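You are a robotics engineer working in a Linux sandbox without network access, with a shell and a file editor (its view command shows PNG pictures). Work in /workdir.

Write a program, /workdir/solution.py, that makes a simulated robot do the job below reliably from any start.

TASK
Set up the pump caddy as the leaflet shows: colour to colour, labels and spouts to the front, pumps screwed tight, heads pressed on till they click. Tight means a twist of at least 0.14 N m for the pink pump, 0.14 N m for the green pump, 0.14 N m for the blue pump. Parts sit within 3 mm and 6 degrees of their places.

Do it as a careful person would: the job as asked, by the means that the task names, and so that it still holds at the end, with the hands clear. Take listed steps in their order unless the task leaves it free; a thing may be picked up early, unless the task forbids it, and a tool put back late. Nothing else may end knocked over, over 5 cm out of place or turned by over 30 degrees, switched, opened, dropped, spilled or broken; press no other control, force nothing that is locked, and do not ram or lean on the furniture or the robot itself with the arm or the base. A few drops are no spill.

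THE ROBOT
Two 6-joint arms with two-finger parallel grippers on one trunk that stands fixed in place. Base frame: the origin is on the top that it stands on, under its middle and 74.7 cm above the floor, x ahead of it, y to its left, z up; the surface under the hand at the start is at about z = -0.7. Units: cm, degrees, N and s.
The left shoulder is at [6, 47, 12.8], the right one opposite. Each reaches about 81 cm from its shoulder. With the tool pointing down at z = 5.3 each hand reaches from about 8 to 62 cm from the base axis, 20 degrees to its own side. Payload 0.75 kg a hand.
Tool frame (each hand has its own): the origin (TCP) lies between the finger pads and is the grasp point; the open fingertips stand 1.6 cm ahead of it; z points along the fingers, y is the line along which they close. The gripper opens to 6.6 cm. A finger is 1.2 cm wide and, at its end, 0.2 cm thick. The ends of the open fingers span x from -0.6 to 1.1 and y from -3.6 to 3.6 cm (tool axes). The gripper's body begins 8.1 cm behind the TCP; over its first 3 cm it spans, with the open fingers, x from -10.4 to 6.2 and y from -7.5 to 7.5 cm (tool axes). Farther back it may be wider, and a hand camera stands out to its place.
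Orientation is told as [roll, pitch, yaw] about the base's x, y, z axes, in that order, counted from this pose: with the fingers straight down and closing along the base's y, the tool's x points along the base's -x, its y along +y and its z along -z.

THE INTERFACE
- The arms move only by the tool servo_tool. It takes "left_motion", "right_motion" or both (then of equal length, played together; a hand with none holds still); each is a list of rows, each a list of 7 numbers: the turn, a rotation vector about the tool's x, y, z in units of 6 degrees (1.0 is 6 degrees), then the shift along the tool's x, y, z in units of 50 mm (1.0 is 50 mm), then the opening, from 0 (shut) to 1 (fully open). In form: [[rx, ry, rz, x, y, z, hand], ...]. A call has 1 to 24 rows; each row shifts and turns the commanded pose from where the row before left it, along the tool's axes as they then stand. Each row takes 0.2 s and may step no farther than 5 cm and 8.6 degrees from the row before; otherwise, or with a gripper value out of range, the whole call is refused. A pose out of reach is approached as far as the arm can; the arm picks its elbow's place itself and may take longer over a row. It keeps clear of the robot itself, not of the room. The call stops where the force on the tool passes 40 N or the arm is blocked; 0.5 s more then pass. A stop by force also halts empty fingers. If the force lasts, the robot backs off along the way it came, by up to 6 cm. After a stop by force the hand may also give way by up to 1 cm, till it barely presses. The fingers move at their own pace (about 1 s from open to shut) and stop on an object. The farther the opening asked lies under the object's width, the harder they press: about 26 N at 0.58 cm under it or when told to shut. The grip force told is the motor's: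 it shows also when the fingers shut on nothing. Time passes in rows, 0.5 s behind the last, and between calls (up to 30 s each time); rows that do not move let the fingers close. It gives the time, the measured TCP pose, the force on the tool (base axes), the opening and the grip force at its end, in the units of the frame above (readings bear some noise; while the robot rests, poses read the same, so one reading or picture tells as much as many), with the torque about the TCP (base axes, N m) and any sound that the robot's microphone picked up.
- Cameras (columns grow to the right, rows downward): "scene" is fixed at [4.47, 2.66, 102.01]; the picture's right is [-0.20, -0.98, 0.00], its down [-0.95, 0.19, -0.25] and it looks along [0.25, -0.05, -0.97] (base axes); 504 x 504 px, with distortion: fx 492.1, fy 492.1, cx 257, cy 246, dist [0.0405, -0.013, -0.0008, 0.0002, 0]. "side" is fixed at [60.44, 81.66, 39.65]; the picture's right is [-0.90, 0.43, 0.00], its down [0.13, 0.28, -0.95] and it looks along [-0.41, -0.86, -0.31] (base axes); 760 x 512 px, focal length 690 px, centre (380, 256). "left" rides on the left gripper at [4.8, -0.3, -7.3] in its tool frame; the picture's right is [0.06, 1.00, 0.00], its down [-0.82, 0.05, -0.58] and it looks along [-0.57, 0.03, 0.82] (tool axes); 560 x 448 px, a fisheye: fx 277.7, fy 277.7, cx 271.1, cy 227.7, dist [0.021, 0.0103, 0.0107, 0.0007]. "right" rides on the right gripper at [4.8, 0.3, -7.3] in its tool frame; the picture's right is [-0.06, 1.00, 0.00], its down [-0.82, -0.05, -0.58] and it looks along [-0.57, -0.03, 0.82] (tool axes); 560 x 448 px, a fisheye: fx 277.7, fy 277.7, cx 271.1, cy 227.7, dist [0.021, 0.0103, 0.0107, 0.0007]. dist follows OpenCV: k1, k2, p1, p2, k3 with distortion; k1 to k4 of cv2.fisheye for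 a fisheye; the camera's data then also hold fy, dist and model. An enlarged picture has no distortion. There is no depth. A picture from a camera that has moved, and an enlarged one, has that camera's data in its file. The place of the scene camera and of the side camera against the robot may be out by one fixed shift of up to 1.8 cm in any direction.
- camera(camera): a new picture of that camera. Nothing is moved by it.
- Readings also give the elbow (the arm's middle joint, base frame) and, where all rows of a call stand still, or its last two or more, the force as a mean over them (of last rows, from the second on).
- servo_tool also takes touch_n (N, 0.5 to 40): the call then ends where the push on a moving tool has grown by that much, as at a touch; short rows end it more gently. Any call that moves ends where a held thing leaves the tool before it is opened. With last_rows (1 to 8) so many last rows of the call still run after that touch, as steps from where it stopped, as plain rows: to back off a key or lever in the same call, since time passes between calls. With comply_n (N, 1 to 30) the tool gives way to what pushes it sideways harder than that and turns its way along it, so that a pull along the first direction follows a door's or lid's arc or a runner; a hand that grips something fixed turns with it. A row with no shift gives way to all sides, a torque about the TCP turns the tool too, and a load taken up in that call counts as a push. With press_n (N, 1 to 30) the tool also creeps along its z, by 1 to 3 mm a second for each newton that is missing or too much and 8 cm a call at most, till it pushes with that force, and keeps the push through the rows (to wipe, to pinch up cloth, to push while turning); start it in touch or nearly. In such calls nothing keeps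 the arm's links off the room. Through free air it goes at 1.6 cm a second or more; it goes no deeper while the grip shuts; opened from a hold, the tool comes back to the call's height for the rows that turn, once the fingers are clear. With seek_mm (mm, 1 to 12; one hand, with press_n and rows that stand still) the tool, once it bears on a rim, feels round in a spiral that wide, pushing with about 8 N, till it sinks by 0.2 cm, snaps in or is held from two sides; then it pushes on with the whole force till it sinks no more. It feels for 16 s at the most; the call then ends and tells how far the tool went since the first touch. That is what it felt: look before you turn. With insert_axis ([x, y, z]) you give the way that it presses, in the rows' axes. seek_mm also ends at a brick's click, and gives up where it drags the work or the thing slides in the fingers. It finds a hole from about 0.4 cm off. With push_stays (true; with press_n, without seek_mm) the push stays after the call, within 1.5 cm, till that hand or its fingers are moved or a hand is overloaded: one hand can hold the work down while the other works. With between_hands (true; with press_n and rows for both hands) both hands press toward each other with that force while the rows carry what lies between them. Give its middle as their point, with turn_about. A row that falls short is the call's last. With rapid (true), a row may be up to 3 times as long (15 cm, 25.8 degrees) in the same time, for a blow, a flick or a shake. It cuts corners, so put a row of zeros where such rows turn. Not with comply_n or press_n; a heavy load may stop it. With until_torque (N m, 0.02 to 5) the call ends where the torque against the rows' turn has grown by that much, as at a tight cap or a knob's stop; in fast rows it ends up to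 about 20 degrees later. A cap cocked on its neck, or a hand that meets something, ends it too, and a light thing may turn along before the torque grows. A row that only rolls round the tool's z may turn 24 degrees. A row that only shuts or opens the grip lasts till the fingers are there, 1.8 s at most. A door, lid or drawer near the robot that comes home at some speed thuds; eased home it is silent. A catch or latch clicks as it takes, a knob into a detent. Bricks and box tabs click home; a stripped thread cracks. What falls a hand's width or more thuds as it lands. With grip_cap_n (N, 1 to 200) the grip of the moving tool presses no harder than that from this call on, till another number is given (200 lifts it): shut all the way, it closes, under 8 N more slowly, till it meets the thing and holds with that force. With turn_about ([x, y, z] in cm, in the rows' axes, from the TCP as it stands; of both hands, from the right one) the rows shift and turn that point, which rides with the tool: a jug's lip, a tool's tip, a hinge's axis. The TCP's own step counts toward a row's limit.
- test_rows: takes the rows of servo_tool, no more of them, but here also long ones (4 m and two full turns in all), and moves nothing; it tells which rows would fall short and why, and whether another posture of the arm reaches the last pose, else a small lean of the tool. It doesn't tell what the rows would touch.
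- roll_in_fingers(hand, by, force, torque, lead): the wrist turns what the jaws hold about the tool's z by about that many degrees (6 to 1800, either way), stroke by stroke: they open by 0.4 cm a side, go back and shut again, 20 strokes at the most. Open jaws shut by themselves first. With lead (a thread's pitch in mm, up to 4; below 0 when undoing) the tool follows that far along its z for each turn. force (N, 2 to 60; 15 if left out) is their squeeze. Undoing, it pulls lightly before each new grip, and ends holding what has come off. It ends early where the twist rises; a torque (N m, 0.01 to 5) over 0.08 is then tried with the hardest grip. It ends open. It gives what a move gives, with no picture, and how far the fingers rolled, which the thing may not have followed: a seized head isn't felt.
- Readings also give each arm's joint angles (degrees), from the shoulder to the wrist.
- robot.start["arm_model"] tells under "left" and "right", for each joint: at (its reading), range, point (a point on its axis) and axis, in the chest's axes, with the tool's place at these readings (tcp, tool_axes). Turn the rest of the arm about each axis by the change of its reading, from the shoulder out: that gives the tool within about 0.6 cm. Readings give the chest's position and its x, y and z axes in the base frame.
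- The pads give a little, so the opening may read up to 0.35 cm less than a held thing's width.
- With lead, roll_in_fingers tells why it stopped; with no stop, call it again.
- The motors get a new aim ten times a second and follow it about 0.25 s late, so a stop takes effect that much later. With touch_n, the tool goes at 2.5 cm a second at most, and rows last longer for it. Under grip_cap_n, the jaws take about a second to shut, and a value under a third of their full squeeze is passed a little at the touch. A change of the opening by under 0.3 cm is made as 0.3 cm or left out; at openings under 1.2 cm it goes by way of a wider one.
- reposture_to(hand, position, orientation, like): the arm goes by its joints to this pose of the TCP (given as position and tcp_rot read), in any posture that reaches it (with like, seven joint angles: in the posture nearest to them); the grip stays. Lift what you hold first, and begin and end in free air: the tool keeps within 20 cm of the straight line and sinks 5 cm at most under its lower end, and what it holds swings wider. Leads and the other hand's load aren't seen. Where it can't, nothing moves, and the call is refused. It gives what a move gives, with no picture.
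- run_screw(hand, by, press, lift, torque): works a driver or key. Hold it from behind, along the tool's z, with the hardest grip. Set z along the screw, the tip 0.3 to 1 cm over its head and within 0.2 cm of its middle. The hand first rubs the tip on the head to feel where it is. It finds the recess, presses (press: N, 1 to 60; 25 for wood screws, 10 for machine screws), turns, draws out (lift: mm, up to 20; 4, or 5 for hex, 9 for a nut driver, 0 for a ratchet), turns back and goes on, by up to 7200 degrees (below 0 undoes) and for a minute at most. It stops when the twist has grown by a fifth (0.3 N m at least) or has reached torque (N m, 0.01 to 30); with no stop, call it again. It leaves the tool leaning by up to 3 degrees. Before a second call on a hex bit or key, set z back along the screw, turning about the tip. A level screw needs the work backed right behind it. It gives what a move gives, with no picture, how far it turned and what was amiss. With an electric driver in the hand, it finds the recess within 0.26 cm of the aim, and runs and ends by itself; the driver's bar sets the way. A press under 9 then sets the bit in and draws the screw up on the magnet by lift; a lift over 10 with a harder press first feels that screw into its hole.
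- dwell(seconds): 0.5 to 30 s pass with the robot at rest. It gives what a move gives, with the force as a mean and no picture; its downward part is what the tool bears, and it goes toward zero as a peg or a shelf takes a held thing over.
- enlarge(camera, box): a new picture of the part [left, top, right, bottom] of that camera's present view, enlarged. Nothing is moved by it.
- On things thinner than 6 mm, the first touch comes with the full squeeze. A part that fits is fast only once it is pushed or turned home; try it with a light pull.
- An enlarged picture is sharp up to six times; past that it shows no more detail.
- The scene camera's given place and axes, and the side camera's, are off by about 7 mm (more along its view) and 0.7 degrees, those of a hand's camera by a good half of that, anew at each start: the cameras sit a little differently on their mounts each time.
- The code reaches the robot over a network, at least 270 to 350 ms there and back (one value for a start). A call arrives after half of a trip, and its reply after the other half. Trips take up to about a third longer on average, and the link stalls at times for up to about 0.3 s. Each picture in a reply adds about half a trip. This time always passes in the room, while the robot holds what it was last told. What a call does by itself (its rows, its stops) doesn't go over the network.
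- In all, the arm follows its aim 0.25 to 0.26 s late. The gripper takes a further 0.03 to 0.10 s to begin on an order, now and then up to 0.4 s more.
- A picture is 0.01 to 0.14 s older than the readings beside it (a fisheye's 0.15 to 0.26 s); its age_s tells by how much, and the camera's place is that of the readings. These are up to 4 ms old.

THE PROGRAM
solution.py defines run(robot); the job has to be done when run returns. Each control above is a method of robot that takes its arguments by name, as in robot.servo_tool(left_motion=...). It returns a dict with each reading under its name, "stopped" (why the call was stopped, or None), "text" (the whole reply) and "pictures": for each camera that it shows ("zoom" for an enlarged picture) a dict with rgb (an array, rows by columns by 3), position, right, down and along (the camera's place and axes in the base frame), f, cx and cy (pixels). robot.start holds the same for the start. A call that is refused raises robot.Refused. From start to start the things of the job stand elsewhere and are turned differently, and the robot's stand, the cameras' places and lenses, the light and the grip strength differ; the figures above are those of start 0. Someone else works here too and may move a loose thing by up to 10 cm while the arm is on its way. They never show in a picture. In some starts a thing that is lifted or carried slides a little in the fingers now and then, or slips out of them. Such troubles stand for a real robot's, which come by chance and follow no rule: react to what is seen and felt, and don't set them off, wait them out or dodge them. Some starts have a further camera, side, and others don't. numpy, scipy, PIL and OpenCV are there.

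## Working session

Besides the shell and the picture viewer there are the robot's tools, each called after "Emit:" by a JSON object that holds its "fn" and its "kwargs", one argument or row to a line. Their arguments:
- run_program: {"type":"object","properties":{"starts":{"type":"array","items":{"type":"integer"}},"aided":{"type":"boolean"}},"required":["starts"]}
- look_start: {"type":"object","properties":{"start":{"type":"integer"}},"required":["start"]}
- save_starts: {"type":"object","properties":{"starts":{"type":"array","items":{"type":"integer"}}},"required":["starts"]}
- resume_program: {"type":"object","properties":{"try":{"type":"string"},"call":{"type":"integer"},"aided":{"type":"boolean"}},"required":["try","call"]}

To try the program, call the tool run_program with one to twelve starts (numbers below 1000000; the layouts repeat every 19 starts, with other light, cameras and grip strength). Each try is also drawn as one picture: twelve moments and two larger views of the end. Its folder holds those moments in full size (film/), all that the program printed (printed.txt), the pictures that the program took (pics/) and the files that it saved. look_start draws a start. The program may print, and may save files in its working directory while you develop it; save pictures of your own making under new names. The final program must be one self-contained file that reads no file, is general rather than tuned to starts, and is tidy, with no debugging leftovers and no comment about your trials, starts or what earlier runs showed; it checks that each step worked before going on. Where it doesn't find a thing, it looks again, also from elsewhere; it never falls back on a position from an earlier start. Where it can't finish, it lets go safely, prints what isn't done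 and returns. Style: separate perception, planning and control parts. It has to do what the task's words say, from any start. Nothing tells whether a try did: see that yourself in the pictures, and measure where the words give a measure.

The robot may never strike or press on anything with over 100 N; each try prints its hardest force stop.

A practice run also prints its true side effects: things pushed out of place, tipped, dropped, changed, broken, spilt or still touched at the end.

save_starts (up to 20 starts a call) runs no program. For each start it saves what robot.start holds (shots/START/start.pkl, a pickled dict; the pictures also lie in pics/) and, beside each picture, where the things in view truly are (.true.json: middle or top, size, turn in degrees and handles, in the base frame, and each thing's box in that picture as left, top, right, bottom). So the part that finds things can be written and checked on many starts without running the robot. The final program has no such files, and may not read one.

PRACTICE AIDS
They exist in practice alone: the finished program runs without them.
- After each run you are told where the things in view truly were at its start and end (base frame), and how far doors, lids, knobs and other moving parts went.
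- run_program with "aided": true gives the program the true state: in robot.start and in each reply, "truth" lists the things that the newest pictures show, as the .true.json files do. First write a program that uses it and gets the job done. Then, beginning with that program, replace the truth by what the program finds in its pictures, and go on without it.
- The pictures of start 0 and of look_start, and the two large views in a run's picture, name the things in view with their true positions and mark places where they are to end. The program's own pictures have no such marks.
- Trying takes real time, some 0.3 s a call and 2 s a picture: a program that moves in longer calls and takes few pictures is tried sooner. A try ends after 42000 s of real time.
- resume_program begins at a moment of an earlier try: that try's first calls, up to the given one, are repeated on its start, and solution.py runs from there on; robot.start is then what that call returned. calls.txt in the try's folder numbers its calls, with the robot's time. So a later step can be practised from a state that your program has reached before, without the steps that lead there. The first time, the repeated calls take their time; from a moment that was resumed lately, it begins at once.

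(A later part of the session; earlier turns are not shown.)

```bash
cd /workdir && cat src/50_planning.py src/60_control.py
```

```text
# ======================================================================================
# Planning
# ======================================================================================

FINGER_SKIN = np.vstack([Solid(FINGER_WEDGE).skin(0.5), Solid(FINGER_KNUCKLE).skin(1.2)])
BODY_SKIN = np.vstack([solid.skin(1.8) for solid in HAND_BODY.solids])
FOREARM_RADIUS = 4.0
SAFE_LEVEL = BOTTLE_HEIGHT + 2.5


def finger_points(opening):
    one = FINGER_SKIN + [0, opening / 2, 0]
    return np.vstack([one, one * [1, -1, 1]])


class Space:
    """Tells how near points come to a set of things."""

    def __init__(self, things):
        placed = [(solid, thing.pose) for thing in things for solid in thing.shape.solids]
        self.middles = np.array([apply(T, solid.middle) for solid, T in placed])
        self.radii = np.array([solid.radius for solid, _ in placed])
        self.normals = [solid.normals @ T[:3, :3].T for solid, T in placed]
        self.offsets = [solid.offsets + normals @ T[:3, 3] for (solid, T), normals in zip(placed, self.normals)]

    def clearance(self, points, limit=4.0):
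        bounds = cdist(self.middles, points) - self.radii[:, None]
        for k in np.flatnonzero(bounds.min(1) < limit):
            near = points[bounds[k] < limit]
            if len(near):
                limit = min(limit, (near @ self.normals[k].T - self.offsets[k]).max(1).min())
        return limit


def strain(q):
    """How awkward a posture is for precise work; infinite where the arm should not go."""
    if q is None or not (abs(q[0]) < 120 and -95 < q[1] < 66 and 27 < q[2] < 165 and abs(q[3]) < 150
                         and 14 < q[4] < 123 and abs(q[5]) < 168):
        return math.inf
    return (max(0, 55 - q[2]) / 25) ** 2 + (max(0, 40 - q[4]) / 25) ** 2 + (q[3] / 110) ** 2 + 0.4 * (q[5] / 165) ** 4


def arm_clearance(arm, space, q, opening, load=None):
    """How near the hand, its load (points in the tool's frame) and the forearm come to things."""
    tool = arm.tool_at(q)
    points = [finger_points(opening), BODY_SKIN] + ([load] if load is not None else [])
    joints = apply(arm.calibration.base, arm.kinematics.chain(q)[1][[2, 4]])
    return min(space.clearance(apply(tool, np.vstack(points))),
               space.clearance(np.linspace(*joints, 9), 4.0 + FOREARM_RADIUS) - FOREARM_RADIUS)


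def stride(arm, start, end):
    """About how far the hand's outer parts move between two postures."""
    poses = [arm.kinematics.forward(q) for q in np.linspace(start, end, 5)]
    twists = np.array([twist_between(a, b) for a, b in zip(poses, poses[1:])])
    return np.linalg.norm(twists[:, :3], axis=1).sum(), np.linalg.norm(twists[:, 3:], axis=1).sum()


def raised(arm, q, level):
    """The posture with the tool no lower than the level, drawn towards the shoulder if need be."""
    tool = arm.tool_at(q)
    if tool[2, 3] > level - 0.5:
        return q
    inward = unit((arm.shoulder - tool[:3, 3]) * [1, 1, 0])
    for pull in range(0, 21, 2):
        higher = arm.solve(shifted(tool, Z * (level - tool[2, 3]) + inward * pull))
        if strain(higher) < math.inf:
            return higher
    return None


def ways_up(arm, q, level):
    """Ways from a posture up to a level: straight up, or else first a step aside."""
    yield [q, raised(arm, q, level)]
    tool = arm.tool_at(q)
    inward = unit((arm.shoulder - tool[:3, 3]) * [1, 1, 0])
    for distance, turn in itertools.product((7, 13), (0, 45, -45, 80, -80, 110, -110)):
        aside = arm.solve(shifted(tool, rot(Z * turn * DEG) @ inward * distance))
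        if strain(aside) < math.inf:
            yield [q, aside, raised(arm, aside, level)]


def plan_route(arm, world, goal, margin=2.0):
    """Postures between which the joints can move evenly to the goal without touching anything."""
    space = Space(world.obstacles(arm.held))
    load = apply(arm.hold, arm.held.shape.skin) if arm.held else None

    @functools.lru_cache(maxsize=None)
    def clearance(q):
        return arm_clearance(arm, space, np.array(q), arm.width, load)

    ends = [(arm.tool_at(q)[:3, 3], clearance(tuple(q))) for q in (arm.q, goal)]

    def free(route, margin):
        if any(q is None for q in route):
            return False
        for start, end in zip(route, route[1:]):
            shift, turn = stride(arm, start, end)
            for q in np.linspace(start, end, 2 + int((shift + 12 * turn) / 1.5)):
                here = arm.tool_at(q)[:3, 3]
                needed = min([margin] + [gap - 0.15 for point, gap in ends if np.linalg.norm(here - point) < 12])
                if clearance(tuple(q)) < needed:
                    return False
        return True

    levels = np.arange(min(point[2] for point, _ in ends), 42, 3.0)
    if np.linalg.norm((ends[0][0] - ends[1][0])[:2]) > 9:  # go over the tallest loose part, wherever it may have been put
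        points = finger_points(arm.width) if load is None else load
        high = SAFE_LEVEL - min((points @ arm.tool_at(q)[2, :3]).min() for q in (arm.q, goal))
        levels = np.r_[np.arange(high, 42, 3.0), levels[levels < high][::-1]]
    for needed, count in ((margin, 1), (margin, None), (0.55 * margin, None)):
        for level in levels:
            up, down = (next((way for way in itertools.islice(ways_up(arm, q, level), count) if free(way, needed)), None)
                        for q in (arm.q, goal))
            if up and down and free([up[-1], down[-1]], needed):
                route = up + down[::-1]
                return [q for last, q in zip(route, route[1:]) if q is not last]
    raise Trouble(f"the {arm.side} arm has no free way")


Leg = collections.namedtuple("Leg", "arm grip start end cost final")  # an arm takes a part at `start` to `end`


def opening_for(part, grip):
    return min(grip.width + part.spare, FULL_OPENING)


def backed(tool, distance):
    return tool @ pose(position=-Z * distance)


class GripPlanner:
    """Chooses the arm and the grip for moving a part, by way of free spots if no one grip will do."""

    RELAY_COST, SPOTS = 2.5, 10

    def __init__(self, arms, world, part):
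        self.world, self.part = world, part
        self.space = Space(world.obstacles(part))
        self.holds = list(itertools.product(arms, filter(self.fits, part.grips)))
        self.known_costs = {}

    def fits(self, grip):
        """Whether the open hand slides over the part to this grip without meeting it."""
        own = Space([self.part.at(np.eye(4))])
        points = np.vstack([finger_points(opening_for(self.part, grip)), BODY_SKIN])
        return all(own.clearance(apply(backed(grip.tool, back), points)) > 0.2 for back in (0, 1.5, 3))

    def cost_at(self, arm, grip, place):
        """What it costs to take or leave the part at this pose; infinite if that cannot be done."""
        tool = place @ grip.tool
        if tool[2, 2] > -0.2:
            return math.inf
        key = (arm.side, *np.round(tool[:3].ravel() + 1e-6, 2))
        if key not in self.known_costs:
            self.known_costs[key] = self.tool_cost(arm, tool, opening_for(self.part, grip), self.part.lift(place))
        return self.known_costs[key]

    def tool_cost(self, arm, tool, opening, lift):
        postures = []
        for T in (tool, backed(tool, self.part.approach), shifted(tool, Z * lift)):
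            postures.append(arm.solve(T))
            if strain(postures[-1]) == math.inf or abs(postures[-1] - postures[0]).max() > 45:
                return math.inf
        tips = self.space.clearance(apply(tool, finger_points(opening)), 1.0)
        body = min(self.space.clearance(apply(tool, BODY_SKIN), 2.0),
                   arm_clearance(arm, self.space, postures[1], opening) + 0.4)
        if tips < 0.1 or body < 0.35:
            return math.inf
        return 0.5 * (strain(postures[0]) + max(map(strain, postures))) + max(0, 0.5 - tips) + max(0, 2 - body)

    def options(self, place):
        """For each hold its least cost at this pose, and how the part is thought turned for that."""
        ways = [place @ pose(rot(Z * turn)) for turn in self.part.turns]
        costs = np.array([[self.cost_at(arm, grip, way) for way in ways] for arm, grip in self.holds])
        return costs.min(1), [ways[k] for k in costs.argmin(1)]

    def spots(self, up):
        """Resting poses on the roomiest parts of the work top, each with what it costs."""
        part, space = self.part, Space(self.world.obstacles(self.part)[:-3] + self.world.obstacles()[-2:])
        found = []
        for x, y in itertools.product(np.arange(-26, 20, 5), (-16.0, -5.0, 1.0, 7.0, 12.0, 16.0)):
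            places = []
            for yaw in np.arange(0, part.FULL_TURN, 30 * DEG) if ground_level(x, y) <= 0 else ():
                place = part.resting(up, yaw, x, y, ground_level(x, y))
                points = apply(place, part.shape.skin)
                room = min(space.clearance(points), np.linalg.norm(points[:, :2] - self.world.base[:2, 3], axis=1).min() - 9)
                if room > 2.0 and abs(points[:, 1] - BOARD_FRONT).min() > 1.0:
                    places.append((0.3 * (4 - room) + 0.02 * np.linalg.norm(place[:2, 3] - part.seat[:2, 3]), place))
            if places:
                found.append(places)
        return sum(sorted(found, key=lambda places: min(cost for cost, _ in places))[:self.SPOTS], [])

    def plan(self, setbacks):
        """The next leg of the part's way to its seat. `setbacks` adds to the cost of holds that have failed."""
        part = self.part
        grip_costs = np.array([grip.cost for _, grip in self.holds])
        takes, starts = self.options(part.pose)
        takes = takes + [setbacks.get(hold, 0) for hold in self.holds]
        leaves, ends = self.options(part.seat)
        leaves = leaves + grip_costs
        goals = [(leaves if part.ready_to_seat else leaves + math.inf, ends)]
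        for up in part.rests():
            if (takes + goals[0][0]).min() < takes.min() + leaves.min() + self.RELAY_COST:
                break
            known = np.min([leaves] + [costs for costs, _ in goals], axis=0)
            spots = [(extra, *self.options(place)) for extra, place in self.spots(up)]
            for _ in range(2):
                onward = [self.RELAY_COST + extra + (costs + known).min() for extra, costs, _ in spots]
                arrivals = [costs + 0.3 * grip_costs + more for (_, costs, _), more in zip(spots, onward)]
                known = np.min([known] + arrivals, axis=0)
            goals += [(costs, ways) for costs, (_, _, ways) in zip(arrivals, spots)]
            if min((takes + costs).min() for costs, _ in goals) < 12:
                break
        totals = np.array([takes + costs for costs, _ in goals])
        goal, hold = np.unravel_index(totals.argmin(), totals.shape)
        if totals[goal, hold] == math.inf:
            raise Trouble(f"no arm can bring the {part.name} to its place")
        return Leg(*self.holds[hold], starts[hold], goals[goal][1][hold], totals[goal, hold], goal == 0)


def aimed_view(arm, target, azimuth, slope, distance):
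    """The tool's pose from which the hand camera looks at a point from that bearing and slope (0: from above)."""
    outward = np.array([math.cos(azimuth), math.sin(azimuth), 0])
    eye = target + distance * (outward * math.sin(slope) + Z * math.cos(slope))
    lean = slope - 25 * DEG
    along = -Z * math.cos(lean) - outward * math.sin(lean)
    closing = np.cross(outward, Z)
    R = np.c_[np.cross(closing, along), closing, along]
    return pose(R, eye - R @ arm.calibration.mount[:3, 3])


def plan_views(arm, world, target, slopes, distance, margin):
    """Postures from which the hand camera sees a point, as (strain, posture, the camera's place), easiest first."""
    space, views = Space(world.obstacles()), []
    for azimuth, slope in itertools.product(np.arange(0, 360, 20) * DEG, slopes):
        tool = aimed_view(arm, target, azimuth, slope * DEG, distance)
        q = arm.solve(tool)
        if strain(q) < math.inf and arm_clearance(arm, space, q, FULL_OPENING) > margin:
            views.append((strain(q), q, apply(tool, arm.calibration.mount[:3, 3])))
    return sorted(views, key=lambda view: view[0])


# ======================================================================================
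# Control
# ======================================================================================

class Friction:
    """Each joint stops short of its aim: by its sag, and by a dead band against the way that it was moving.

    Both have a fixed share and one that grows with the joint's load. They are tracked as the arm moves.
    """

    TYPICAL = [[0, 0.17, 0, 0], [0, 0.45, -0.16, 0.08], [0, 0.3, -0.09, 0.04],
               [0, 0.12, -0.5, 0.4], [0, 0.18, 0, 0.3], [0, 0.17, 0, 0]]
    DOUBT = [[0.15, 0.08, 0, 0], [0.3, 0.2, 0.03, 0.03], [0.3, 0.2, 0.03, 0.03],
             [0.1, 0.08, 0.3, 0.3], [0.12, 0.1, 0.3, 0.3], [0.15, 0.08, 0, 0]]
    DRIFT = np.array([[0.12, 0.03], [0.25, 0.15], [0.25, 0.12], [0.1, 0.04], [0.15, 0.05], [0.15, 0.03]])

    def __init__(self):
        self.state = np.array(self.TYPICAL, float)
        self.covariance = np.array([np.diag(doubt) ** 2 for doubt in self.DOUBT])

    @staticmethod
    def terms(ways, torques):
        return np.c_[np.ones(6), ways, torques, ways * abs(torques)]

    def lead(self, ways, torques):
        return (self.terms(ways, torques) * self.state).sum(1)

    def learn(self, ways, torques, lags, travel):
        self.covariance[:, [0, 1], [0, 1]] += (self.DRIFT * np.clip(travel / 25, 0.3, 1.0)) ** 2
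        for joint in np.flatnonzero(ways):
            h, P = self.terms(ways, torques)[joint], self.covariance[joint]
            gain = P @ h / (h @ P @ h + 0.12 ** 2)
            self.state[joint] += gain * np.clip(lags[joint] - h @ self.state[joint], -1.2, 1.2)
            self.covariance[joint] = P - np.outer(gain, h @ P)
        self.state[:, [1, 3]] = np.maximum(self.state[:, [1, 3]], [0.03, 0.0])


def told_tool(reply, side):
    turn = Rotation.from_euler("xyz", reply[side + "_tcp_rot"], degrees=True).as_matrix()
    return pose(turn @ FINGERS_DOWN, reply[side + "_position"])


class Arm:
    """One arm with its hand and camera. Poses are the tool's true ones, in the world."""

    ROW_SHIFT, ROW_TURN, ROWS = 4.8, 8.3 * DEG, 24
    COARSENESS = [1.5, 4.0, 2.0, 0.7, 0.7, 0.3]  # how loath each joint is to be used for a small correction

    def __init__(self, robot, side):
        self.robot, self.side = robot, side
        self.kinematics = Kinematics(robot.start, side)
        self.told_mount = inverse(told_tool(robot.start, side)) @ Picture(robot.start["pictures"][side]).told
        self.calibration = Calibration(self.kinematics, np.eye(4), self.told_mount)
        self.friction = Friction()
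        self.aim = told_tool(robot.start, side)  # where the motors are told to put the tool, in the base frame
        self.aim_known = False
        self.opening = FULL_OPENING
        self.correction = np.eye(4)  # from the calibrated pose to the one that the last picture showed
        self.held, self.hold = None, None  # the part in the fingers and its pose in the tool's frame
        self.read(robot.start)

    def read(self, reply):
        self.reply = reply
        q = np.array(reply[self.side + "_joint angles"])[Kinematics.JOINTS]
        self.q = self.kinematics.refine(q, told_tool(reply, self.side))
        self.width = reply[self.side + "_width"]
        self.force = self.calibration.base[:3, :3] @ reply[self.side + "_contact_force"]
        return reply["stopped"] if "stopped" in reply else None

    def tool_at(self, q):
        return self.correction @ self.calibration.tool(q)

    @property
    def tool(self):
        return self.tool_at(self.q)

    @property
    def load(self):
        """The pose of the held part."""
        return self.tool @ self.hold

    @property
    def shoulder(self):
        return apply(self.calibration.base, self.kinematics.shoulder)

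    def solve(self, target):
        return self.calibration.solve(inverse(self.correction) @ target)

    def reset_aim(self):
        """Makes the motors' aim known again; to be done in free air."""
        turn = Rotation.from_matrix(self.aim[:3, :3] @ FINGERS_DOWN).as_euler("xyz", degrees=True)
        try:
            self.read(self.robot.reposture_to(hand=self.side, position=self.aim[:3, 3].tolist(), orientation=turn.tolist()))
            self.aim_known = True
        except self.robot.Refused:
            pass

    def send(self, aims, **options):
        """Plays aims of the tool in the base frame, one a row where they are near enough. Tells why it stopped."""
        steps, last = [], self.aim
        for end in aims:
            twist = twist_between(last, end)
            count = math.ceil(max(np.linalg.norm(twist[:3]) / self.ROW_SHIFT,
                                  np.linalg.norm(twist[3:]) / self.ROW_TURN, 1e-6))
            steps += [nudged(last, twist * (k + 1) / count) for k in range(count)]
            last = end
        for first in range(0, len(steps), self.ROWS):
            batch = [self.aim] + steps[first:first + self.ROWS]
            moves = [inverse(a) @ b for a, b in zip(batch, batch[1:])]
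            rows = [[*(rot_vector(T[:3, :3]) / (6 * DEG)).tolist(), *(T[:3, 3] / 5).tolist(),
                     float(self.opening / FULL_OPENING)] for T in moves]
            stopped = self.read(self.robot.servo_tool(**{self.side + "_motion": rows}, **options))
            self.aim = batch[-1]
            if stopped:
                self.aim, self.aim_known = self.kinematics.forward(self.q), False
                return stopped
        return None

    def lead(self, q, ways):
        return self.friction.lead(ways, self.kinematics.torques(q, self.held.mass if self.held else 0.0))

    def follow(self, path, free=True, **options):
        """Leads the joints along a path, one posture a row, each ahead by what its friction takes."""
        aims, ways, turned_at, start = [], np.zeros(6), self.q.copy(), self.q
        for q in path:
            moved = q - turned_at
            ways = np.where(abs(moved) > 0.06, np.sign(moved), ways)
            turned_at = np.where((abs(moved) > 0.06) | (moved * ways > 0), q, turned_at)
            aims.append(q + self.lead(q, ways))
        stopped = self.send([self.kinematics.forward(q) for q in aims + aims[-1:] * 2], **options)
        if free and not stopped:
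            torques = self.kinematics.torques(self.q, self.held.mass if self.held else 0.0)
            self.friction.learn(ways, torques, aims[-1] - self.q, abs(self.q - start).max())
        return stopped

    def travel(self, route):
        """Moves the joints evenly from posture to posture, easing off at each."""
        if not self.aim_known:
            self.reset_aim()
        path, last, pace = [], self.q, 0.7 if self.held else 0.95
        for q in route:
            shift, turn = stride(self, last, q)
            rows = max(shift / self.ROW_SHIFT, turn / self.ROW_TURN) / pace
            speeds = np.minimum(np.minimum(np.arange(1, rows + 3), np.arange(1, rows + 3)[::-1]), 2.5)
            path += [last + (q - last) * share for share in np.cumsum(speeds) / speeds.sum()]
            last = q
        stopped = self.follow(path)
        if stopped:
            raise Trouble(f"the {self.side} arm was stopped on its way: {stopped}")

    def straight(self, target, step):
        """Postures that lead the tool straight to the target, `step` apart."""
        start = self.tool
        twist = twist_between(start, target)
        count = math.ceil(max(np.linalg.norm(twist[:3]), 15 * np.linalg.norm(twist[3:]), 1e-6) / step)
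        path = [self.solve(nudged(start, twist * (k + 1) / count)) for k in range(count)]
        if any(q is None or np.any(q < self.kinematics.limits[:, 0]) or np.any(q > self.kinematics.limits[:, 1])
               for q in path) or abs(np.diff([self.q] + path, axis=0)).max() > 25:
            raise Trouble(f"the {self.side} arm cannot reach there")
        return path

    def move(self, target, step=1.2):
        stopped = self.follow(self.straight(target, step))
        if stopped:
            raise Trouble(f"the {self.side} hand was stopped: {stopped}")

    def push(self, target, step=0.5):
        """Moves straight towards a target that the tool may not get to. Gives by how much it fell short."""
        way = unit(target[:3, 3] - self.tool[:3, 3])
        stopped = self.follow(self.straight(target, step), free=False)
        log("push left", fmt(twist_between(self.tool, target)), "F", self.force, "w", self.width, (stopped or "")[:80], self.reply.get("sound", ""))
        return way @ (target[:3, 3] - self.tool[:3, 3])

    def settle(self, target, point=(0, 0, 0), shift=0.06, turn=0.7 * DEG, tries=5):
        """Corrects the last small error as it shows at a point of the tool's frame, best with the finest joints."""
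        allowed = np.r_[shift, shift, 4 * shift, turn, turn, turn]
        for n in range(tries + 1):
            tool = self.tool
            onto_point = carrying(tool[:3, 3], apply(tool, point))
            miss = onto_point @ twist_between(tool, target) / allowed
            if abs(miss).max() < 1 or n == tries:
                break
            J = onto_point @ np.kron(np.eye(2), self.calibration.base[:3, :3]) @ self.kinematics.jacobian(self.q)[1]
            J /= allowed[:, None]
            self.follow([self.q + np.linalg.solve(J.T @ J + np.diag(self.COARSENESS) ** 2, J.T @ miss)])
        log("settled", n, fmt(miss * allowed))

    def roll(self, **options):
        """Turns what lies between the fingers, stroke by stroke; the fingers end open."""
        self.read(self.robot.roll_in_fingers(hand=self.side, **options))
        self.opening = self.width
        self.aim, self.aim_known = self.kinematics.forward(self.q + self.lead(self.q, np.zeros(6))), False
        return self.reply["text"]

    def set_opening(self, opening, **options):
        self.opening = float(np.clip(opening, 0, FULL_OPENING))
        self.send([self.aim], **options)
```

```bash
cd /workdir && cat src/70_task.py dev/exp_job.py dev/rec.py
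```

```text
# ======================================================================================
# The job
# ======================================================================================

PARKED = np.array([-24.0, -25.0, 105.0, 0.0, 100.0, -24.0])  # each arm beside its own shoulder, out of the view


class Job:
    def __init__(self, robot):
        self.robot = robot
        self.arms = [Arm(robot, side) for side in SIDES]
        self.scene = SceneCamera(robot)
        self.world, self.eyes = None, {}

    # ---- getting about

    def go(self, arm, goal, margin=2.0):
        """Brings an arm to a posture, with the other arm out of the way."""
        if goal is None:
            raise Trouble(f"the {arm.side} arm cannot reach there")
        for other in self.arms:
            if other is not arm and goal is not PARKED:
                self.park(other)
        arm.travel(plan_route(arm, self.world, goal, margin))
        arm.correction = np.eye(4)

    def park(self, arm):
        if abs(arm.q - PARKED).max() > 8:
            self.go(arm, PARKED)

    def survey(self, *doubted):
        for arm in self.arms:
            self.park(arm)
        self.scene.survey(*doubted)

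    # ---- getting ready

    def prepare(self):
        for arm in self.arms:
            arm.travel([raised(arm, arm.q, 26), PARKED])
        self.world = self.scene.find_caddy()
        if self.world is None:
            raise Trouble("the caddy is not to be seen")
        self.scene.survey()
        for arm in self.arms:
            arm.calibration = Calibration(arm.kinematics, self.world.base, arm.told_mount)
            self.eyes[arm] = HandCamera(self.robot, arm, self.world)
        for arm in self.arms:
            arm.calibration = Calibration(arm.kinematics, self.world.base, arm.told_mount)
            self.calibrate(arm)
            self.world.base = arm.calibration.base

    def calibrate(self, arm):
        """Looks at the caddy from postures as unlike as may be, to learn how the arm's readings err."""
        eye, used, good = self.eyes[arm], [], 0
        while good < 6 and len(used) < 10:
            first = good == 0
            views = plan_views(arm, self.world, CADDY_SIZE * Z, (15, 30) if first else (10, 28, 45, 60),
                               27 if first else 21, 3.9 if first else 2.5)
            if not views:
                break
            q = max(views, key=lambda view: min([np.linalg.norm(view[1] - q) for q in used] + [90]) - 30 * view[0])[1]
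            used.append(q)
            self.go(arm, q, 3.5 if first else 2.0)
            picture = eye.shoot()
            if first:
                eye.fix_mount()
            if eye.first_fix() if first else eye.fix_hand():
                good += 1
                eye.white = picture.white if eye.white is None else eye.white
        log("calib", arm.calibration.values[:12], arm.calibration.values[12:18], arm.calibration.values[18:])
        if good < 2:
            raise Trouble(f"the {arm.side} hand's camera does not make out the caddy")

    def find_label(self, bottle):
        """Looks at the sides of a standing bottle until it is known which one bears the label."""
        tried = []
        while not bottle.label_known and len(tried) < 5:
            middle = apply(bottle.pose, LABEL_HEIGHT * Z)
            unseen = [bottle.pose[:3, :3] @ rot(Z * k * math.pi / 2) @ -Y for k in np.flatnonzero(bottle.sides >= 0)]
            others = self.world.things(bottle)

            def gain(eye):
                if any(np.linalg.norm(eye - point) < 6 for point in tried):
                    return 0
                points = np.array([middle + normal * BOTTLE_WIDTH / 2 for normal in unseen])
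                return (ramp((unit(eye - points) * unseen).sum(1), 0.3, 0.5) * ~hidden(eye, points, others)).sum()

            views = [(gain(eye) - 0.3 * cost - 0.2 * (abs(arm.q - PARKED).max() < 8), arm, q, eye) for arm in self.arms
                     for cost, q, eye in plan_views(arm, self.world, middle, (40, 52, 64), 20, 2.5) if gain(eye) > 0.5]
            if not views:
                return
            _, arm, q, point = max(views, key=lambda view: view[0])
            tried.append(point)
            self.go(arm, q)
            self.eyes[arm].look()
            bottle.pose = self.sighted(arm, bottle, bottle.pose)
            self.eyes[arm].read_label(bottle)

    def sighted(self, arm, part, place):
        place = self.eyes[arm].locate(part, place)
        if place is None:
            raise Trouble(f"the {part.name} is not where it was")
        return place

    # ---- moving a part

    def close_in(self, arm, part, grip, place):
        """Brings the open fingers round a resting part, looking on the way. Gives the part's pose."""
        arm.opening = opening_for(part, grip)
        self.go(arm, arm.solve(backed(place @ grip.tool, part.approach)))
        for distance in (part.approach - 1.5, 0.8):
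            self.eyes[arm].look()
            part.pose = place = self.sighted(arm, part, place)
            if distance > 1:
                arm.move(backed(place @ grip.tool, distance))
        if arm.push(backed(place @ grip.tool, 0.9)) > 0.6 or arm.push(place @ grip.tool) > 0.45:
            raise Trouble(f"the fingers met something on their way to the {part.name}")
        arm.settle(place @ grip.tool, shift=0.1, turn=1.0 * DEG, tries=3)
        return place

    def take(self, part, leg):
        arm = leg.arm
        place = self.close_in(arm, part, leg.grip, leg.start)
        arm.set_opening(0)
        log("gripped", part.name, arm.width, arm.reply[arm.side + "_grip_force"])
        if abs(arm.width + 0.15 - leg.grip.width) > 0.5:
            raise Trouble(f"the fingers did not close on the {part.name}")
        arm.held, arm.hold = part, inverse(arm.tool) @ place
        self.eyes[arm].look()
        arm.move(shifted(arm.tool, Z * part.lift(place)))

    def hover(self, arm, end, height):
        """Holds the load right over its goal."""
        target = shifted(end, Z * height) @ inverse(arm.hold)
        arm.move(target)
        tip = apply(arm.hold, Z * arm.held.shape.vertices[:, 2].min())
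        arm.settle(target, tip)

    def lower(self, arm, end, height):
        """Lowers the load to a height over its goal. Gives by how much it fell short."""
        return arm.push(shifted(end, Z * height) @ inverse(arm.hold))

    def let_go(self, arm, grip):
        part = arm.held
        part.pose = arm.load
        arm.held = None
        arm.set_opening(opening_for(part, grip))
        arm.move(backed(arm.tool, part.approach))

    def set_down(self, part, leg):
        """Leaves the load on a free spot."""
        arm = leg.arm
        self.go(arm, arm.solve(shifted(leg.end, Z * 3) @ inverse(arm.hold)))
        self.eyes[arm].look()
        self.hover(arm, leg.end, 1.2)
        for height in (0.0, -0.4, -0.8):
            if self.lower(arm, leg.end, height) > 0.25:
                break
        self.let_go(arm, leg.grip)
        self.eyes[arm].look()
        part.pose = self.sighted(arm, part, leg.end)

    def sink(self, arm, end, enough):
        """Presses the load down until it is no more than `enough` over its goal, or gets no farther."""
        part, stalls = arm.held, 0
        gap = arm.load[2, 3] - end[2, 3]
        while gap > enough and stalls < 2:
            entering = gap > part.depth - 0.7
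            height = part.depth - 0.6 if gap > part.depth + 0.1 else gap - (0.7 if entering or stalls else 1.2)
            self.lower(arm, end, max(height, enough - 0.5))
            gap, before = arm.load[2, 3] - end[2, 3], gap
            log("sink", arm.load[:3, 3] - end[:3, 3])
            stalls = stalls + 1 if before - gap < 0.1 else 0
        return gap

    def insert(self, part, leg):
        arm, eye = leg.arm, self.eyes[leg.arm]
        turn = inverse(part.seat) @ leg.end
        self.go(arm, arm.solve(shifted(leg.end, Z * part.lift(leg.end)) @ inverse(arm.hold)))
        eye.look()
        if isinstance(part.host, Part):
            found = eye.locate(part.host, part.host.pose, 0.1, 1.0)
            part.host.pose = part.host.pose if found is None else found
        end = part.seat @ turn
        self.hover(arm, end, part.depth + 1.0)
        eye.look()
        self.hover(arm, end, part.depth + 0.4)
        if isinstance(part, Pump):
            self.lower(arm, end, part.depth - 0.6)
            self.hover(arm, end, 2.5)
            eye.look()
            self.hover(arm, end, 1.8)
            for height in np.arange(1.2, -1.0, -0.3):
                short = self.lower(arm, end, height)
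                log("height %.2f short %.2f" % (height, short), arm.load[:3, 3])
                if short > 0.45:
                    break
        elif isinstance(part, Head):
            for height in np.arange(part.depth - 0.1, -2.0, -0.2):
                short = self.lower(arm, end, height)
                log("height %.2f short %.2f" % (height, short), arm.load[:3, 3], {k: v for k, v in arm.reply.items() if not k.startswith(("left", "right", "chest", "text", "truth", "time", "pictures"))})
                if short > 1.0 or arm.reply["stopped"]:
                    break
        else:
            self.sink(arm, end, -0.1)
        eye.look()
        self.let_go(arm, leg.grip)
        eye.look()
        found = eye.locate(part, part.pose, 0.3, 2.0)
        part.pose = part.pose if found is None else found
        part.seated = True

    def screw(self, pump):
        planner = GripPlanner(self.arms, self.world, pump)
        grip = pump.grips[0]
        options = [(planner.cost_at(arm, grip, way) + abs(arm.solve(way @ grip.tool) @ arm.kinematics.roll + 130) / 30, arm, way) for arm in self.arms for way in [level_pose(*pump.pose[:3, 3], t) for t in pump.turns] if arm.solve(way @ grip.tool) is not None]
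        cost, arm, way = min(options, key=lambda o: o[0])
        log("screw", arm.side, cost)
        self.close_in(arm, pump, grip, way)
        for stroke in range(4):
            arm.set_opening(0, grip_cap_n=20)
            start, tight = arm.tool, False
            first = arm.q.copy()
            for turn in np.arange(12, 265, 12):
                q = arm.solve(shifted(start, -Z * (0.1 + 0.3 * turn / 360)))
                q[5] = first[5] + turn * arm.kinematics.roll[5]
                before = arm.q[5]
                arm.follow([(arm.q + q) / 2, q], free=False)
                twist = arm.reply[arm.side + "_wrist_torque"][2]
                log("turn", turn, "lag %.2f twist %.2f" % (q[5] - arm.q[5], twist), arm.tool[:3, 3] - start[:3, 3], arm.force, arm.width, {k: v for k, v in arm.reply.items() if v and not k.startswith(("left", "right", "chest", "text", "truth", "time", "pictures"))})
                if abs(twist) > 0.26:
                    tight = True
                    break
            self.eyes[arm].shoot()
            log("truth", [(n, t["centre"], t["yaw"], t["tilt"]) for n, t in REC.truth.items() if n == pump.name or n == "pump caddy" or n.startswith(pump.colour) and "bottle" in n])
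            arm.set_opening(opening_for(pump, grip), grip_cap_n=200)
            if not tight:
                q = arm.q.copy()
                q[5] = first[5]
                arm.travel([q])
            self.eyes[arm].look()
            found = self.eyes[arm].locate(pump, pump.pose)
            pump.pose = pump.pose if found is None else found
            if tight:
                break
        arm.move(backed(arm.tool, pump.approach))

    def install(self, part):
        setbacks = {}
        for _ in range(4):
            if isinstance(part, Bottle) and part.upright:
                self.find_label(part)
            leg = GripPlanner(self.arms, self.world, part).plan(setbacks)
            log("LEG", part.name, leg.arm.side, "lean", leg.grip.lean, "at", leg.grip.point, "cost %.2f" % leg.cost, leg.final, leg.end[:3, 3])
            self.take(part, leg)
            if not leg.final:
                self.set_down(part, leg)
                continue
            self.insert(part, leg)
            if isinstance(part, Pump):
                self.screw(part)
            return
import traceback
def run(robot):
    rb=Rec(robot)
    try:
        job=Job(rb); job.prepare(); W=job.world
        for p in W.parts: log(p.name,None if p.pose is None else (p.pose[:3,3],round(yaw_of(p.pose)/DEG)),getattr(p,'sides',''))
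        for p in [W.trough,*W.bottles[::-1],*W.pumps,*W.heads]:
            for k in range(2):
                try: job.install(p); break
                except Trouble as t:
                    log('TROUBLE',t)
                    if any(a.held for a in job.arms): raise
                    for a in job.arms:
                        if abs(a.q-PARKED).max()>8: a.set_opening(6.6); a.move(backed(a.tool,3))
                    job.survey(p)
        job.survey()
    except Exception: log(traceback.format_exc()); print(traceback.format_exc()[-600:])
    finally: rb.save()

import pickle
class Rec:
    def __init__(s,robot): s.r=robot; s.start=robot.start; s.Refused=robot.Refused; s.log=[('start',{},dict(robot.start))]; s.truth={}; s.note(robot.start); globals()['REC']=s
    def note(s,o):
        for t in o.get('truth') or []: s.truth[t['name']]=t
    def __getattr__(s,n):
        def f(**k):
            o=getattr(s.r,n)(**k); s.log.append((n,k,dict(o))); s.note(o); return o
        return f
    def save(s): pickle.dump(s.log,open('log.pkl','wb')); pickle.dump(KEPT,open('kept.pkl','wb'))
np.set_printoptions(precision=2,suppress=True,linewidth=190,floatmode='fixed',sign=' ')
def rpy2R(rpy): return Rotation.from_euler('xyz',rpy,degrees=True).as_matrix()@FINGERS_DOWN
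def fmt(tw): return str(tw/np.r_[1,1,1,DEG,DEG,DEG])
KEPT=[]; REC=None; LOGFILE=open('log.txt','w')
def log(*a):
    print('[%d]'%(len(REC.log)-1) if REC else '',*a,file=LOGFILE,flush=True)
def keep_picture(p,fit):
    marks=[]
    for thing,points,normals,targets,sure,trust in fit.matches:
        marks.append(np.c_[p.project(apply(thing.pose,points)),fit.misses(thing,points,normals,targets),sure])
    KEPT.append(dict(call=len(REC.log)-1 if REC else 0,told=p.told,pose=p.pose,white=p.white,marks=np.vstack(marks) if marks else np.zeros((0,4)),things=[(t.name,t.pose,t.seen) for t in fit.things]))
```

```bash
cd /workdir && cat src/30_vision.py src/32_search.py
```

```text
# ======================================================================================
# Perception: pictures
# ======================================================================================

HUE_RANGES = {"pink": (318, 366), "green": (88, 160), "blue": (198, 240)}


def ramp(value, low, high):
    return np.clip((value - low) / (high - low), 0, 1)


class Picture:
    """A white-balanced picture with its lens. `pose` is the camera's: x right, y down, z along the view."""

    def __init__(self, data, white=None):
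        self.f = np.array([data["f"], data.get("fy", data["f"])])
        self.centre = np.array([data["cx"], data["cy"]])
        self.fisheye = data.get("model") == "fisheye"
        self.dist = np.asarray(data.get("dist", np.zeros(5)), float)
        axes = Rotation.from_matrix(np.c_[data["right"], data["down"], data["along"]]).as_matrix()
        self.told = pose(axes, data["position"])
        self.pose = self.told
        self.white = self.white_of(data["rgb"]) if white is None else white
        self.rgb = (data["rgb"] / self.white).astype(np.float32)
        self.size = np.array(self.rgb.shape[1::-1])
        self.hsv = cv2.cvtColor(cv2.GaussianBlur(self.rgb, (0, 0), 0.6), cv2.COLOR_RGB2HSV)
        self._masks = {}

    @staticmethod
    def white_of(rgb):
        pixels = cv2.blur(rgb, (3, 3)).reshape(-1, 3).astype(float)
        darkest = pixels.min(1)
        return np.maximum(np.median(pixels[darkest >= np.percentile(darkest, 96)], axis=0), 1.0)

    def mask(self, colour):
        """How well each pixel fits the colour, from 0 to 1."""
        if colour not in self._masks:
            hue, saturation, value = cv2.split(self.hsv)
            low, high = HUE_RANGES[colour]
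            off = abs((hue - (low + high) / 2 + 180) % 360 - 180) - (high - low) / 2
            self._masks[colour] = (ramp(off, 6, -2) * ramp(saturation, 0.14, 0.26)
                                   * ramp(saturation * value, 0.03, 0.06)).astype(np.float32)
        return self._masks[colour]

    def greyness(self, board_saturation):
        """How much greyer than the work board each pixel is, from 0 to 1."""
        share = cv2.GaussianBlur(self.hsv[..., 1], (0, 0), 0.8) / board_saturation
        return ramp(share, 0.85, 0.55).astype(np.float32)

    def lens(self, local):
        """Pixels of points given in the camera's frame."""
        x, y, z = local[..., 0], local[..., 1], local[..., 2]
        if self.fisheye:
            r = np.maximum(np.hypot(x, y), 1e-9)
            angle = np.arctan2(r, z)
            scale = angle * np.polyval(np.r_[self.dist[3::-1], 1], np.minimum(angle, 1.4) ** 2) / r
            return np.stack([x * scale, y * scale], -1) * self.f + self.centre
        x, y = x / np.maximum(z, 1e-3), y / np.maximum(z, 1e-3)
        k1, k2, p1, p2, k3 = self.dist
        r2 = np.minimum(x * x + y * y, 1.5)
        scale = 1 + r2 * (k1 + r2 * (k2 + r2 * k3))
        return np.stack([x * scale + 2 * p1 * x * y + p2 * (r2 + 2 * x * x),
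                         y * scale + 2 * p2 * x * y + p1 * (r2 + 2 * y * y)], -1) * self.f + self.centre

    def project(self, points):
        return self.lens(apply(inverse(self.pose), points))

    def rays(self, pixels):
        pixels = np.asarray(pixels, float)
        flat = (pixels - self.centre) / self.f
        for _ in range(8):
            r = np.maximum(np.linalg.norm(flat, axis=-1, keepdims=True), 1e-9)
            local = np.concatenate([flat / r * np.sin(r), np.cos(r)] if self.fisheye else [flat, np.ones_like(r)], -1)
            flat = flat + 0.8 * (pixels - self.lens(local)) / self.f
        return unit(local) @ self.pose[:3, :3].T

    def on_level(self, pixels, z):
        """The points at height z that show at these pixels."""
        rays, eye = self.rays(pixels), self.pose[:3, 3]
        return eye + rays * ((z - eye[2]) / np.minimum(rays[..., 2:], -1e-3))

    def shows(self, pixels, margin=3.0):
        inside = np.all((pixels > margin) & (pixels < self.size - 1 - margin), axis=-1)
        if self.fisheye:
            inside &= np.linalg.norm((pixels - self.centre) / self.f, axis=-1) < 1.06
        return inside

    @staticmethod
    def sample(layer, pixels):
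        pixels = np.atleast_2d(pixels).astype(np.float32)
        grid = pixels if pixels.ndim == 3 else pixels[:, None]
        values = cv2.remap(layer, grid, None, cv2.INTER_LINEAR, borderMode=cv2.BORDER_REPLICATE)
        return values if pixels.ndim == 3 else values[:, 0]


# ======================================================================================
# Perception: fitting models to the edges in a picture
# ======================================================================================

def hidden(eye, points, things, own=None, skip=None, colour=None):
    """Which points the things hide from the eye. Solids of `colour` also blot out what lies before them."""
    result, rays = np.zeros(len(points), bool), points - eye
    lengths = np.linalg.norm(rays, axis=1)
    for thing in things:
        local_eye, local_rays = apply(inverse(thing.pose), eye), rays @ thing.pose[:3, :3]
        for solid in thing.shape.solids:
            if solid is skip and thing is own:
                continue
            to_middle = solid.middle - local_eye
            near = np.linalg.norm(np.cross(local_rays, to_middle), axis=1) < (solid.radius + 0.3) * lengths
            near &= ~result
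            if near.any():
                enter, leave = solid.crossing(local_eye, local_rays[near], -0.03 if thing is own else 0.12)
                end = np.inf if colour in COLOURS and solid.edge == colour else 1 - 0.3 / lengths[near]
                result[near] = (enter < leave) & (leave > 0) & (enter < end)
    return result


def expected_edges(picture, thing, things, spacing):
    """Points on the thing's visible edges, about `spacing` pixels apart.

    Gives the points in the thing's frame, the edges' outward normals in the picture, their looks and weights.
    """
    eye = picture.pose[:3, 3]
    local_eye = apply(inverse(thing.pose), eye)
    lines = [(s.outline(local_eye), s, s) for s in thing.shape.solids if s.edge]
    lines += [(m.points, m, None) for m in thing.shape.marks if unit(local_eye - m.middle) @ m.normal > 0.15]
    found = []
    for line, source, solid in lines:
        line = np.vstack([line, line[:1]])
        corners = picture.project(apply(thing.pose, line))
        run = np.r_[0, np.cumsum(np.minimum(np.linalg.norm(np.diff(corners, axis=0), axis=1), 600) + 1e-6)]
        stops = np.linspace(0, run[-1], int(np.clip(run[-1] / spacing, 12, 160)), endpoint=False) + spacing / 3
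        points, before, after = (np.stack([np.interp((stops + d) % run[-1], run, line[:, k]) for k in range(3)], -1)
                                 for d in (0, -1.0, 1.0))
        world = apply(thing.pose, points)
        pixels = picture.project(world)
        along = unit(picture.project(apply(thing.pose, after)) - picture.project(apply(thing.pose, before)))
        normals = along[:, ::-1] * [1, -1]
        inward = picture.project(apply(thing.pose, points + 0.02 * (source.middle - points))) - pixels
        normals *= -source.way * np.sign((normals * inward).sum(1))[:, None]
        keep = picture.shows(pixels, 5)
        if keep.any():
            keep[keep] = ~hidden(eye, world[keep], things, thing, solid, source.edge if solid else None)
        if keep.any():
            found.append((points[keep], normals[keep], source.edge, source.weight))
    return found


def find_edges(picture, pixels, normals, look, reach):
    """Searches across each expected edge. Gives how far off the edge lies (pixels) and how sure that is."""
    steps = np.arange(-math.ceil(reach) - 3.5, math.ceil(reach) + 3.51, 0.5)
    grid = pixels[:, None] + steps[None, :, None] * normals[:, None]
    side = normals[:, None, ::-1] * [1, -1]
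    rgb = sum(picture.sample(picture.rgb, grid + k * side) for k in (-1, 0, 1)) / 3

    def at(profile, offset):
        return profile[:, 6 + offset:profile.shape[1] - 6 + offset]

    def flanks(profile):
        return sum(at(profile, -k) for k in (3, 4, 5, 6)) / 4, sum(at(profile, k) for k in (3, 4, 5, 6)) / 4

    slope = np.linalg.norm(at(rgb, 2) + at(rgb, 1) - at(rgb, -1) - at(rgb, -2), axis=-1) / 2
    inner, outer = flanks(rgb.mean(-1))
    plain = ramp(slope / (inner + outer + 0.1), 0.03, 0.12)
    if picture.fisheye:
        plain *= ramp(outer, 0.15, 0.25)
    if look in COLOURS:
        fits = ramp(np.subtract(*flanks(picture.sample(picture.mask(look), grid))), 0.3, 0.8) * ramp(slope, 0.01, 0.05)
    elif look == "grey":
        coolness = (rgb[..., 2] - rgb[..., 0]) / (rgb[..., 2] + rgb[..., 0] + 0.1)
        fits = ramp(np.subtract(*flanks(coolness)), 0.015, 0.05) * ramp(slope, 0.005, 0.03)
    elif look == "any":
        fits = plain
    else:
        fits = ramp((inner - outer) / (inner + outer + 0.1) * (1 if look == "light" else -1), 0.015, 0.08)
        if picture.fisheye and look == "light":
            fits *= ramp(inner, 0.2, 0.3)
    if reach < 3 and look != "dark":
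        fits = np.maximum(fits, 0.5 * plain)  # gloss and shade can spoil an edge's look
    peak = (slope[:, 1:-1] >= slope[:, :-2]) & (slope[:, 1:-1] > slope[:, 2:])
    places = steps[7:-7]
    merit = peak * (fits * np.sqrt(slope))[:, 1:-1] * np.exp(-0.7 * (places / reach) ** 2)
    rows, best = np.arange(len(pixels)), merit.argmax(1)
    left, middle, right = (slope[rows, best + k] for k in range(3))
    offsets = places[best] + 0.25 * (left - right) / np.minimum(left - 2 * middle + right, -1e-9)
    sure = np.where(merit[rows, best] > 0, fits[rows, best + 1], 0.0)
    return np.where(sure > 0, offsets, 0.0), sure


class Fit:
    """Adjusts the camera's pose and the poses of the uncertain things until their edges lie on the picture's.

    `camera_spread` is the covariance of the camera's pose, None if that is fixed; `riders` move with the
    camera and only hide things.
    Afterwards `poses`, `spreads`, `support` (the share of a thing's visible edges that were met) and
    `count` (how many were) hold the outcome by the things' names, the camera's under "camera".
    """

    EDGE_NOISE = 1.0  # pixels; generous, since neighbouring samples err alike
    LEAST_REACH = 2.2

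    def __init__(self, picture, things, camera_spread=None, riders=(), spacing=5.0):
        self.picture, self.spacing = picture, spacing
        self.riders = [t.at(seen=False) for t in riders]
        self.things = [t.at(t.pose, t.spread, t.seen) for t in things] + self.riders
        self.free = [("camera", picture, camera_spread)] if camera_spread is not None else []
        self.free += [(t.name, t, t.spread) for t in self.things if t.spread is not None]
        self.priors = [owner.pose for _, owner, _ in self.free]
        self.slots = {name: slice(6 * k, 6 * k + 6) for k, (name, _, _) in enumerate(self.free)}
        self.weight = self.prior_weight = np.linalg.inv(block_diag(*[covariance for _, _, covariance in self.free]))
        self.match(self.LEAST_REACH)
        widest = np.clip(2.5 * self.blur(), 4.0, 60.0)
        for reach in np.geomspace(widest, self.LEAST_REACH, 2 + int(math.log(widest / self.LEAST_REACH, 1.7))):
            self.match(reach)
            for share in (0.6, 0.35, 0.25):
                self.adjust(max(share * reach, 0.6))
        self.report()

    def match(self, reach):
        self.matches = []
        for thing in self.things:
            edges = expected_edges(self.picture, thing, self.things, self.spacing) if thing.seen else []
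            for points, normals, look, weight in edges:
                pixels = self.picture.project(apply(thing.pose, points))
                offsets, sure = find_edges(self.picture, pixels, normals, look, reach)
                self.matches.append((thing, points, normals, (pixels * normals).sum(1) + offsets, sure, weight))

    def misses(self, thing, points, normals, targets):
        return targets - (self.picture.project(apply(thing.pose, points)) * normals).sum(1)

    def rates(self, thing, points, normals):
        """How far each edge point moves across its edge for each unknown."""
        world = apply(thing.pose, points)
        across = (self.picture.project(world[None] + np.vstack([np.zeros(3), 1e-3 * np.eye(3)])[:, None]) * normals).sum(-1)
        gradient = (across[1:] - across[0]).T / 1e-3
        J = np.zeros((len(points), len(self.weight)))
        if "camera" in self.slots:
            J[:, self.slots["camera"]] = -np.c_[gradient, np.cross(world - self.picture.pose[:3, 3], gradient)]
        if thing.name in self.slots:
            J[:, self.slots[thing.name]] = np.c_[gradient, np.cross(world - thing.pose[:3, 3], gradient)]
        return J

    def blur(self):
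        """How many pixels the edges may lie from where they are expected."""
        if not self.matches:
            return 0.0
        J = np.vstack([self.rates(*match[:3]) for match in self.matches])
        return math.sqrt((J @ np.linalg.inv(self.prior_weight) * J).sum(1).mean())

    def adjust(self, tolerance):
        weight = self.prior_weight.copy()
        pull = weight @ np.concatenate([twist_between(owner.pose, prior)
                                        for (_, owner, _), prior in zip(self.free, self.priors)])
        for thing, points, normals, targets, sure, trust in self.matches:
            J, miss = self.rates(thing, points, normals), self.misses(thing, points, normals, targets)
            w = sure * trust / (1 + (miss / tolerance) ** 2) ** 2 / max(self.EDGE_NOISE, tolerance) ** 2
            weight += J.T @ (J * w[:, None])
            pull += J.T @ (miss * w)
        step, camera = np.linalg.solve(weight, pull), self.picture.pose
        for name, owner, _ in self.free:
            owner.pose = nudged(owner.pose, step[self.slots[name]])
        for rider in self.riders:
            rider.pose = self.picture.pose @ inverse(camera) @ rider.pose
        self.weight = weight

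    def report(self):
        covariance = np.linalg.inv(self.weight)
        self.spreads = {name: covariance[s, s] for name, s in self.slots.items()}
        self.poses = {t.name: t.pose for t in self.things}
        self.poses["camera"] = self.picture.pose
        met, expected = (dict.fromkeys(self.poses, 0.0) for _ in range(2))
        for thing, points, normals, targets, sure, trust in self.matches:
            good = (abs(self.misses(thing, points, normals, targets)) < 1.3) & (sure > 0.25)
            for name in (thing.name, "camera"):
                met[name] += trust * good.sum()
                expected[name] += trust * len(good)
        self.count = met
        self.support = {name: met[name] / max(expected[name], 1.0) for name in met}


# ======================================================================================
# Perception: searching a picture for the caddy and the parts
# ======================================================================================

def blobs(layer):
    """The pixels of each connected patch of a layer."""
    count, labels, boxes, _ = cv2.connectedComponentsWithStats((layer > 0.4).astype(np.uint8))
    return [np.argwhere(labels[y:y + h, x:x + w] == k)[:, ::-1] + [x, y]
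            for k, (x, y, w, h, area) in enumerate(boxes) if k and area >= 6]


def caddy_guesses(picture, robot_at):
    """Poses that the caddy may have, facing the robot, each with its colours' order: three colour strips in a row."""
    strips = []
    for colour in COLOURS:
        strips.append([])
        for pixels in blobs(picture.mask(colour)):
            points = picture.on_level(pixels[::1 + len(pixels) // 400], CADDY_SIZE[2])
            sizes, ways = np.linalg.eigh(np.cov(points[:, :2].T))
            width, length = np.sqrt(12 * np.maximum(sizes, 0))
            if 2.0 < length < 7.0 and width < 0.5 * length:
                strips[-1].append((points.mean(0), ways[:, 1], colour))
    guesses = []
    for trio in itertools.product(*strips):
        middle = np.mean([point for point, _, _ in trio], axis=0)
        right = unit(np.cross(middle - robot_at, Z))
        trio = sorted(trio, key=lambda strip: strip[0] @ right)
        span = trio[2][0] - trio[0][0]
        fault = (abs(np.linalg.norm(span) / (2 * POCKET_PITCH) - 1) / 0.2 + np.linalg.norm(trio[1][0] - middle) / 0.8
                 + max(1 - abs(way @ unit(span[:2])) for _, way, _ in trio) / 0.1)
        if fault < 2:
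            place = level_pose(*middle[:2], 0, heading(span)) @ level_pose(0, -STRIP_Y, 0)
            guesses.append((fault, place, [colour for _, _, colour in trio]))
    return [guess[1:] for guess in sorted(guesses, key=lambda guess: guess[0])]


def paint(picture, place, solids, corner, size, scale):
    """The solids' silhouette, in a window of the picture that begins at `corner` and is scaled."""
    canvas = np.zeros((size[1], size[0]), np.uint8)
    for solid in solids:
        pixels = (picture.project(apply(place, solid.vertices)) + 0.5) * scale - 0.5 - corner
        hull = cv2.convexHull(np.round(np.clip(pixels, -9000, 9000) * 16).astype(np.int32))
        cv2.fillConvexPoly(canvas, hull, 255, cv2.LINE_8, 4)
    return canvas.astype(np.float32) / 255


class Search:
    """Compares a part's silhouette with the pixels of its colour. A perfect match scores 1."""

    PIXELS_PER_CM, RIM = 6.0, 0.7

    def __init__(self, picture, part, others, distance, board_saturation):
        self.picture, self.part = picture, part
        self.scale = min(self.PIXELS_PER_CM * distance / picture.f[0], 2.0)
        self.rim = max(2, round(self.RIM * self.scale * picture.f[0] / distance))
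        own = picture.mask(part.colour) if part.colour else picture.greyness(board_saturation)
        own = self.filled(cv2.resize(own, None, fx=self.scale, fy=self.scale, interpolation=cv2.INTER_AREA))
        size = own.shape[::-1]
        taken, covered = np.zeros_like(own), np.zeros_like(own)
        for other in others:
            alike = not part.colour or getattr(other, "colour", None) == part.colour
            silhouette = paint(picture, other.pose, other.shape.solids, 0, size, self.scale)
            layer = taken if alike else covered
            if alike or isinstance(other, Part):
                np.maximum(layer, cv2.dilate(silhouette, np.ones((3, 3))), out=layer)
        self.own = own * (1 - taken)
        self.inside = np.maximum(self.own, 0.55 * np.maximum(covered, taken * own))

    @staticmethod
    def filled(layer):
        outlines = cv2.findContours((layer > 0.4).astype(np.uint8), cv2.RETR_CCOMP, cv2.CHAIN_APPROX_SIMPLE)
        for outline, links in zip(outlines[0], outlines[1][0] if outlines[0] else []):
            if links[3] >= 0 and cv2.contourArea(outline) < 60 * Search.PIXELS_PER_CM ** 2:
                cv2.drawContours(layer, [outline], 0, 1.0, cv2.FILLED)
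        return layer

    @staticmethod
    def window(layer, corner, size):
        shift = np.array([[1, 0, -corner[0]], [0, 1, -corner[1]]], np.float32)
        return cv2.warpAffine(layer, shift, (int(size[0]), int(size[1])), flags=cv2.INTER_NEAREST)

    def match(self, place, play):
        """The best score within `play` scaled pixels of this pose, and the pose shifted to there."""
        picture, body = self.picture, self.part.body
        pixels = picture.project(apply(place, np.vstack([s.vertices for s in body]))) * self.scale
        corner = np.floor(pixels.min(0)).astype(int) - self.rim - 1
        size = np.ceil(pixels.max(0)).astype(int) + self.rim + 2 - corner
        if size.max() > 600:
            return 0.0, place
        shape = paint(picture, place, body, corner, size, self.scale)
        rim = cv2.dilate(shape, cv2.getStructuringElement(cv2.MORPH_ELLIPSE, (2 * self.rim + 1,) * 2)) - shape
        inside, around = (cv2.matchTemplate(self.window(layer, corner - play, size + 2 * play), template, cv2.TM_CCORR)
                          for layer, template in ((self.inside, shape), (self.own, rim)))
        _, score, _, best = cv2.minMaxLoc((inside - 0.8 * around) / max(shape.sum(), 1.0))
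        middle = apply(place, self.part.middle)
        moved = picture.on_level(picture.project(middle) + (np.array(best) - play) / self.scale, middle[2])
        return score, shifted(place, moved - middle)

    def candidates(self):
        """Resting poses that explain a patch of the part's colour, the best for each patch, best first."""
        part, found = self.part, []
        for pixels in blobs(self.own):
            if len(pixels) < (1.0 if part.colour else 3.0) * (self.rim / self.RIM) ** 2:
                continue
            centre = (pixels.mean(0) + 0.5) / self.scale - 0.5
            play = np.minimum(np.ptp(pixels, axis=0) // 2 + 2, 60)
            tried = []
            for up in part.ups:
                height = apply(part.resting(up, 0, 0, 0, 0), part.middle)[2]
                x, y, _ = self.picture.on_level(centre, height)
                ground = ground_level(x, y)
                x, y, _ = self.picture.on_level(centre, height + ground)
                if not in_work_area(x, y - 6):
                    continue
                period = part.period if abs(up[2]) == 1 else part.FULL_TURN
                for yaw in np.arange(0, max(period, 0.1), 15 * DEG):
                    tried.append((*self.match(part.resting(up, yaw, x, y, ground), play), up))
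            for up in part.ups:
                fitting = [(score, place) for score, place, way in tried if way is up and score > 0.3
                           and in_work_area(*apply(place, part.middle)[:2])]
                if fitting:
                    found.append(self.polish(max(fitting, key=lambda match: match[0])[1]))
        return sorted(found, key=lambda match: -match[0])

    def polish(self, place):
        for step in (6 * DEG, 2.5 * DEG):
            middle = pose(position=apply(place, self.part.middle))
            score, place = max((self.match(middle @ pose(rot(Z * turn)) @ inverse(middle) @ place, 3)
                                for turn in (0, -step, step)), key=lambda match: match[0])
        return score, place
```

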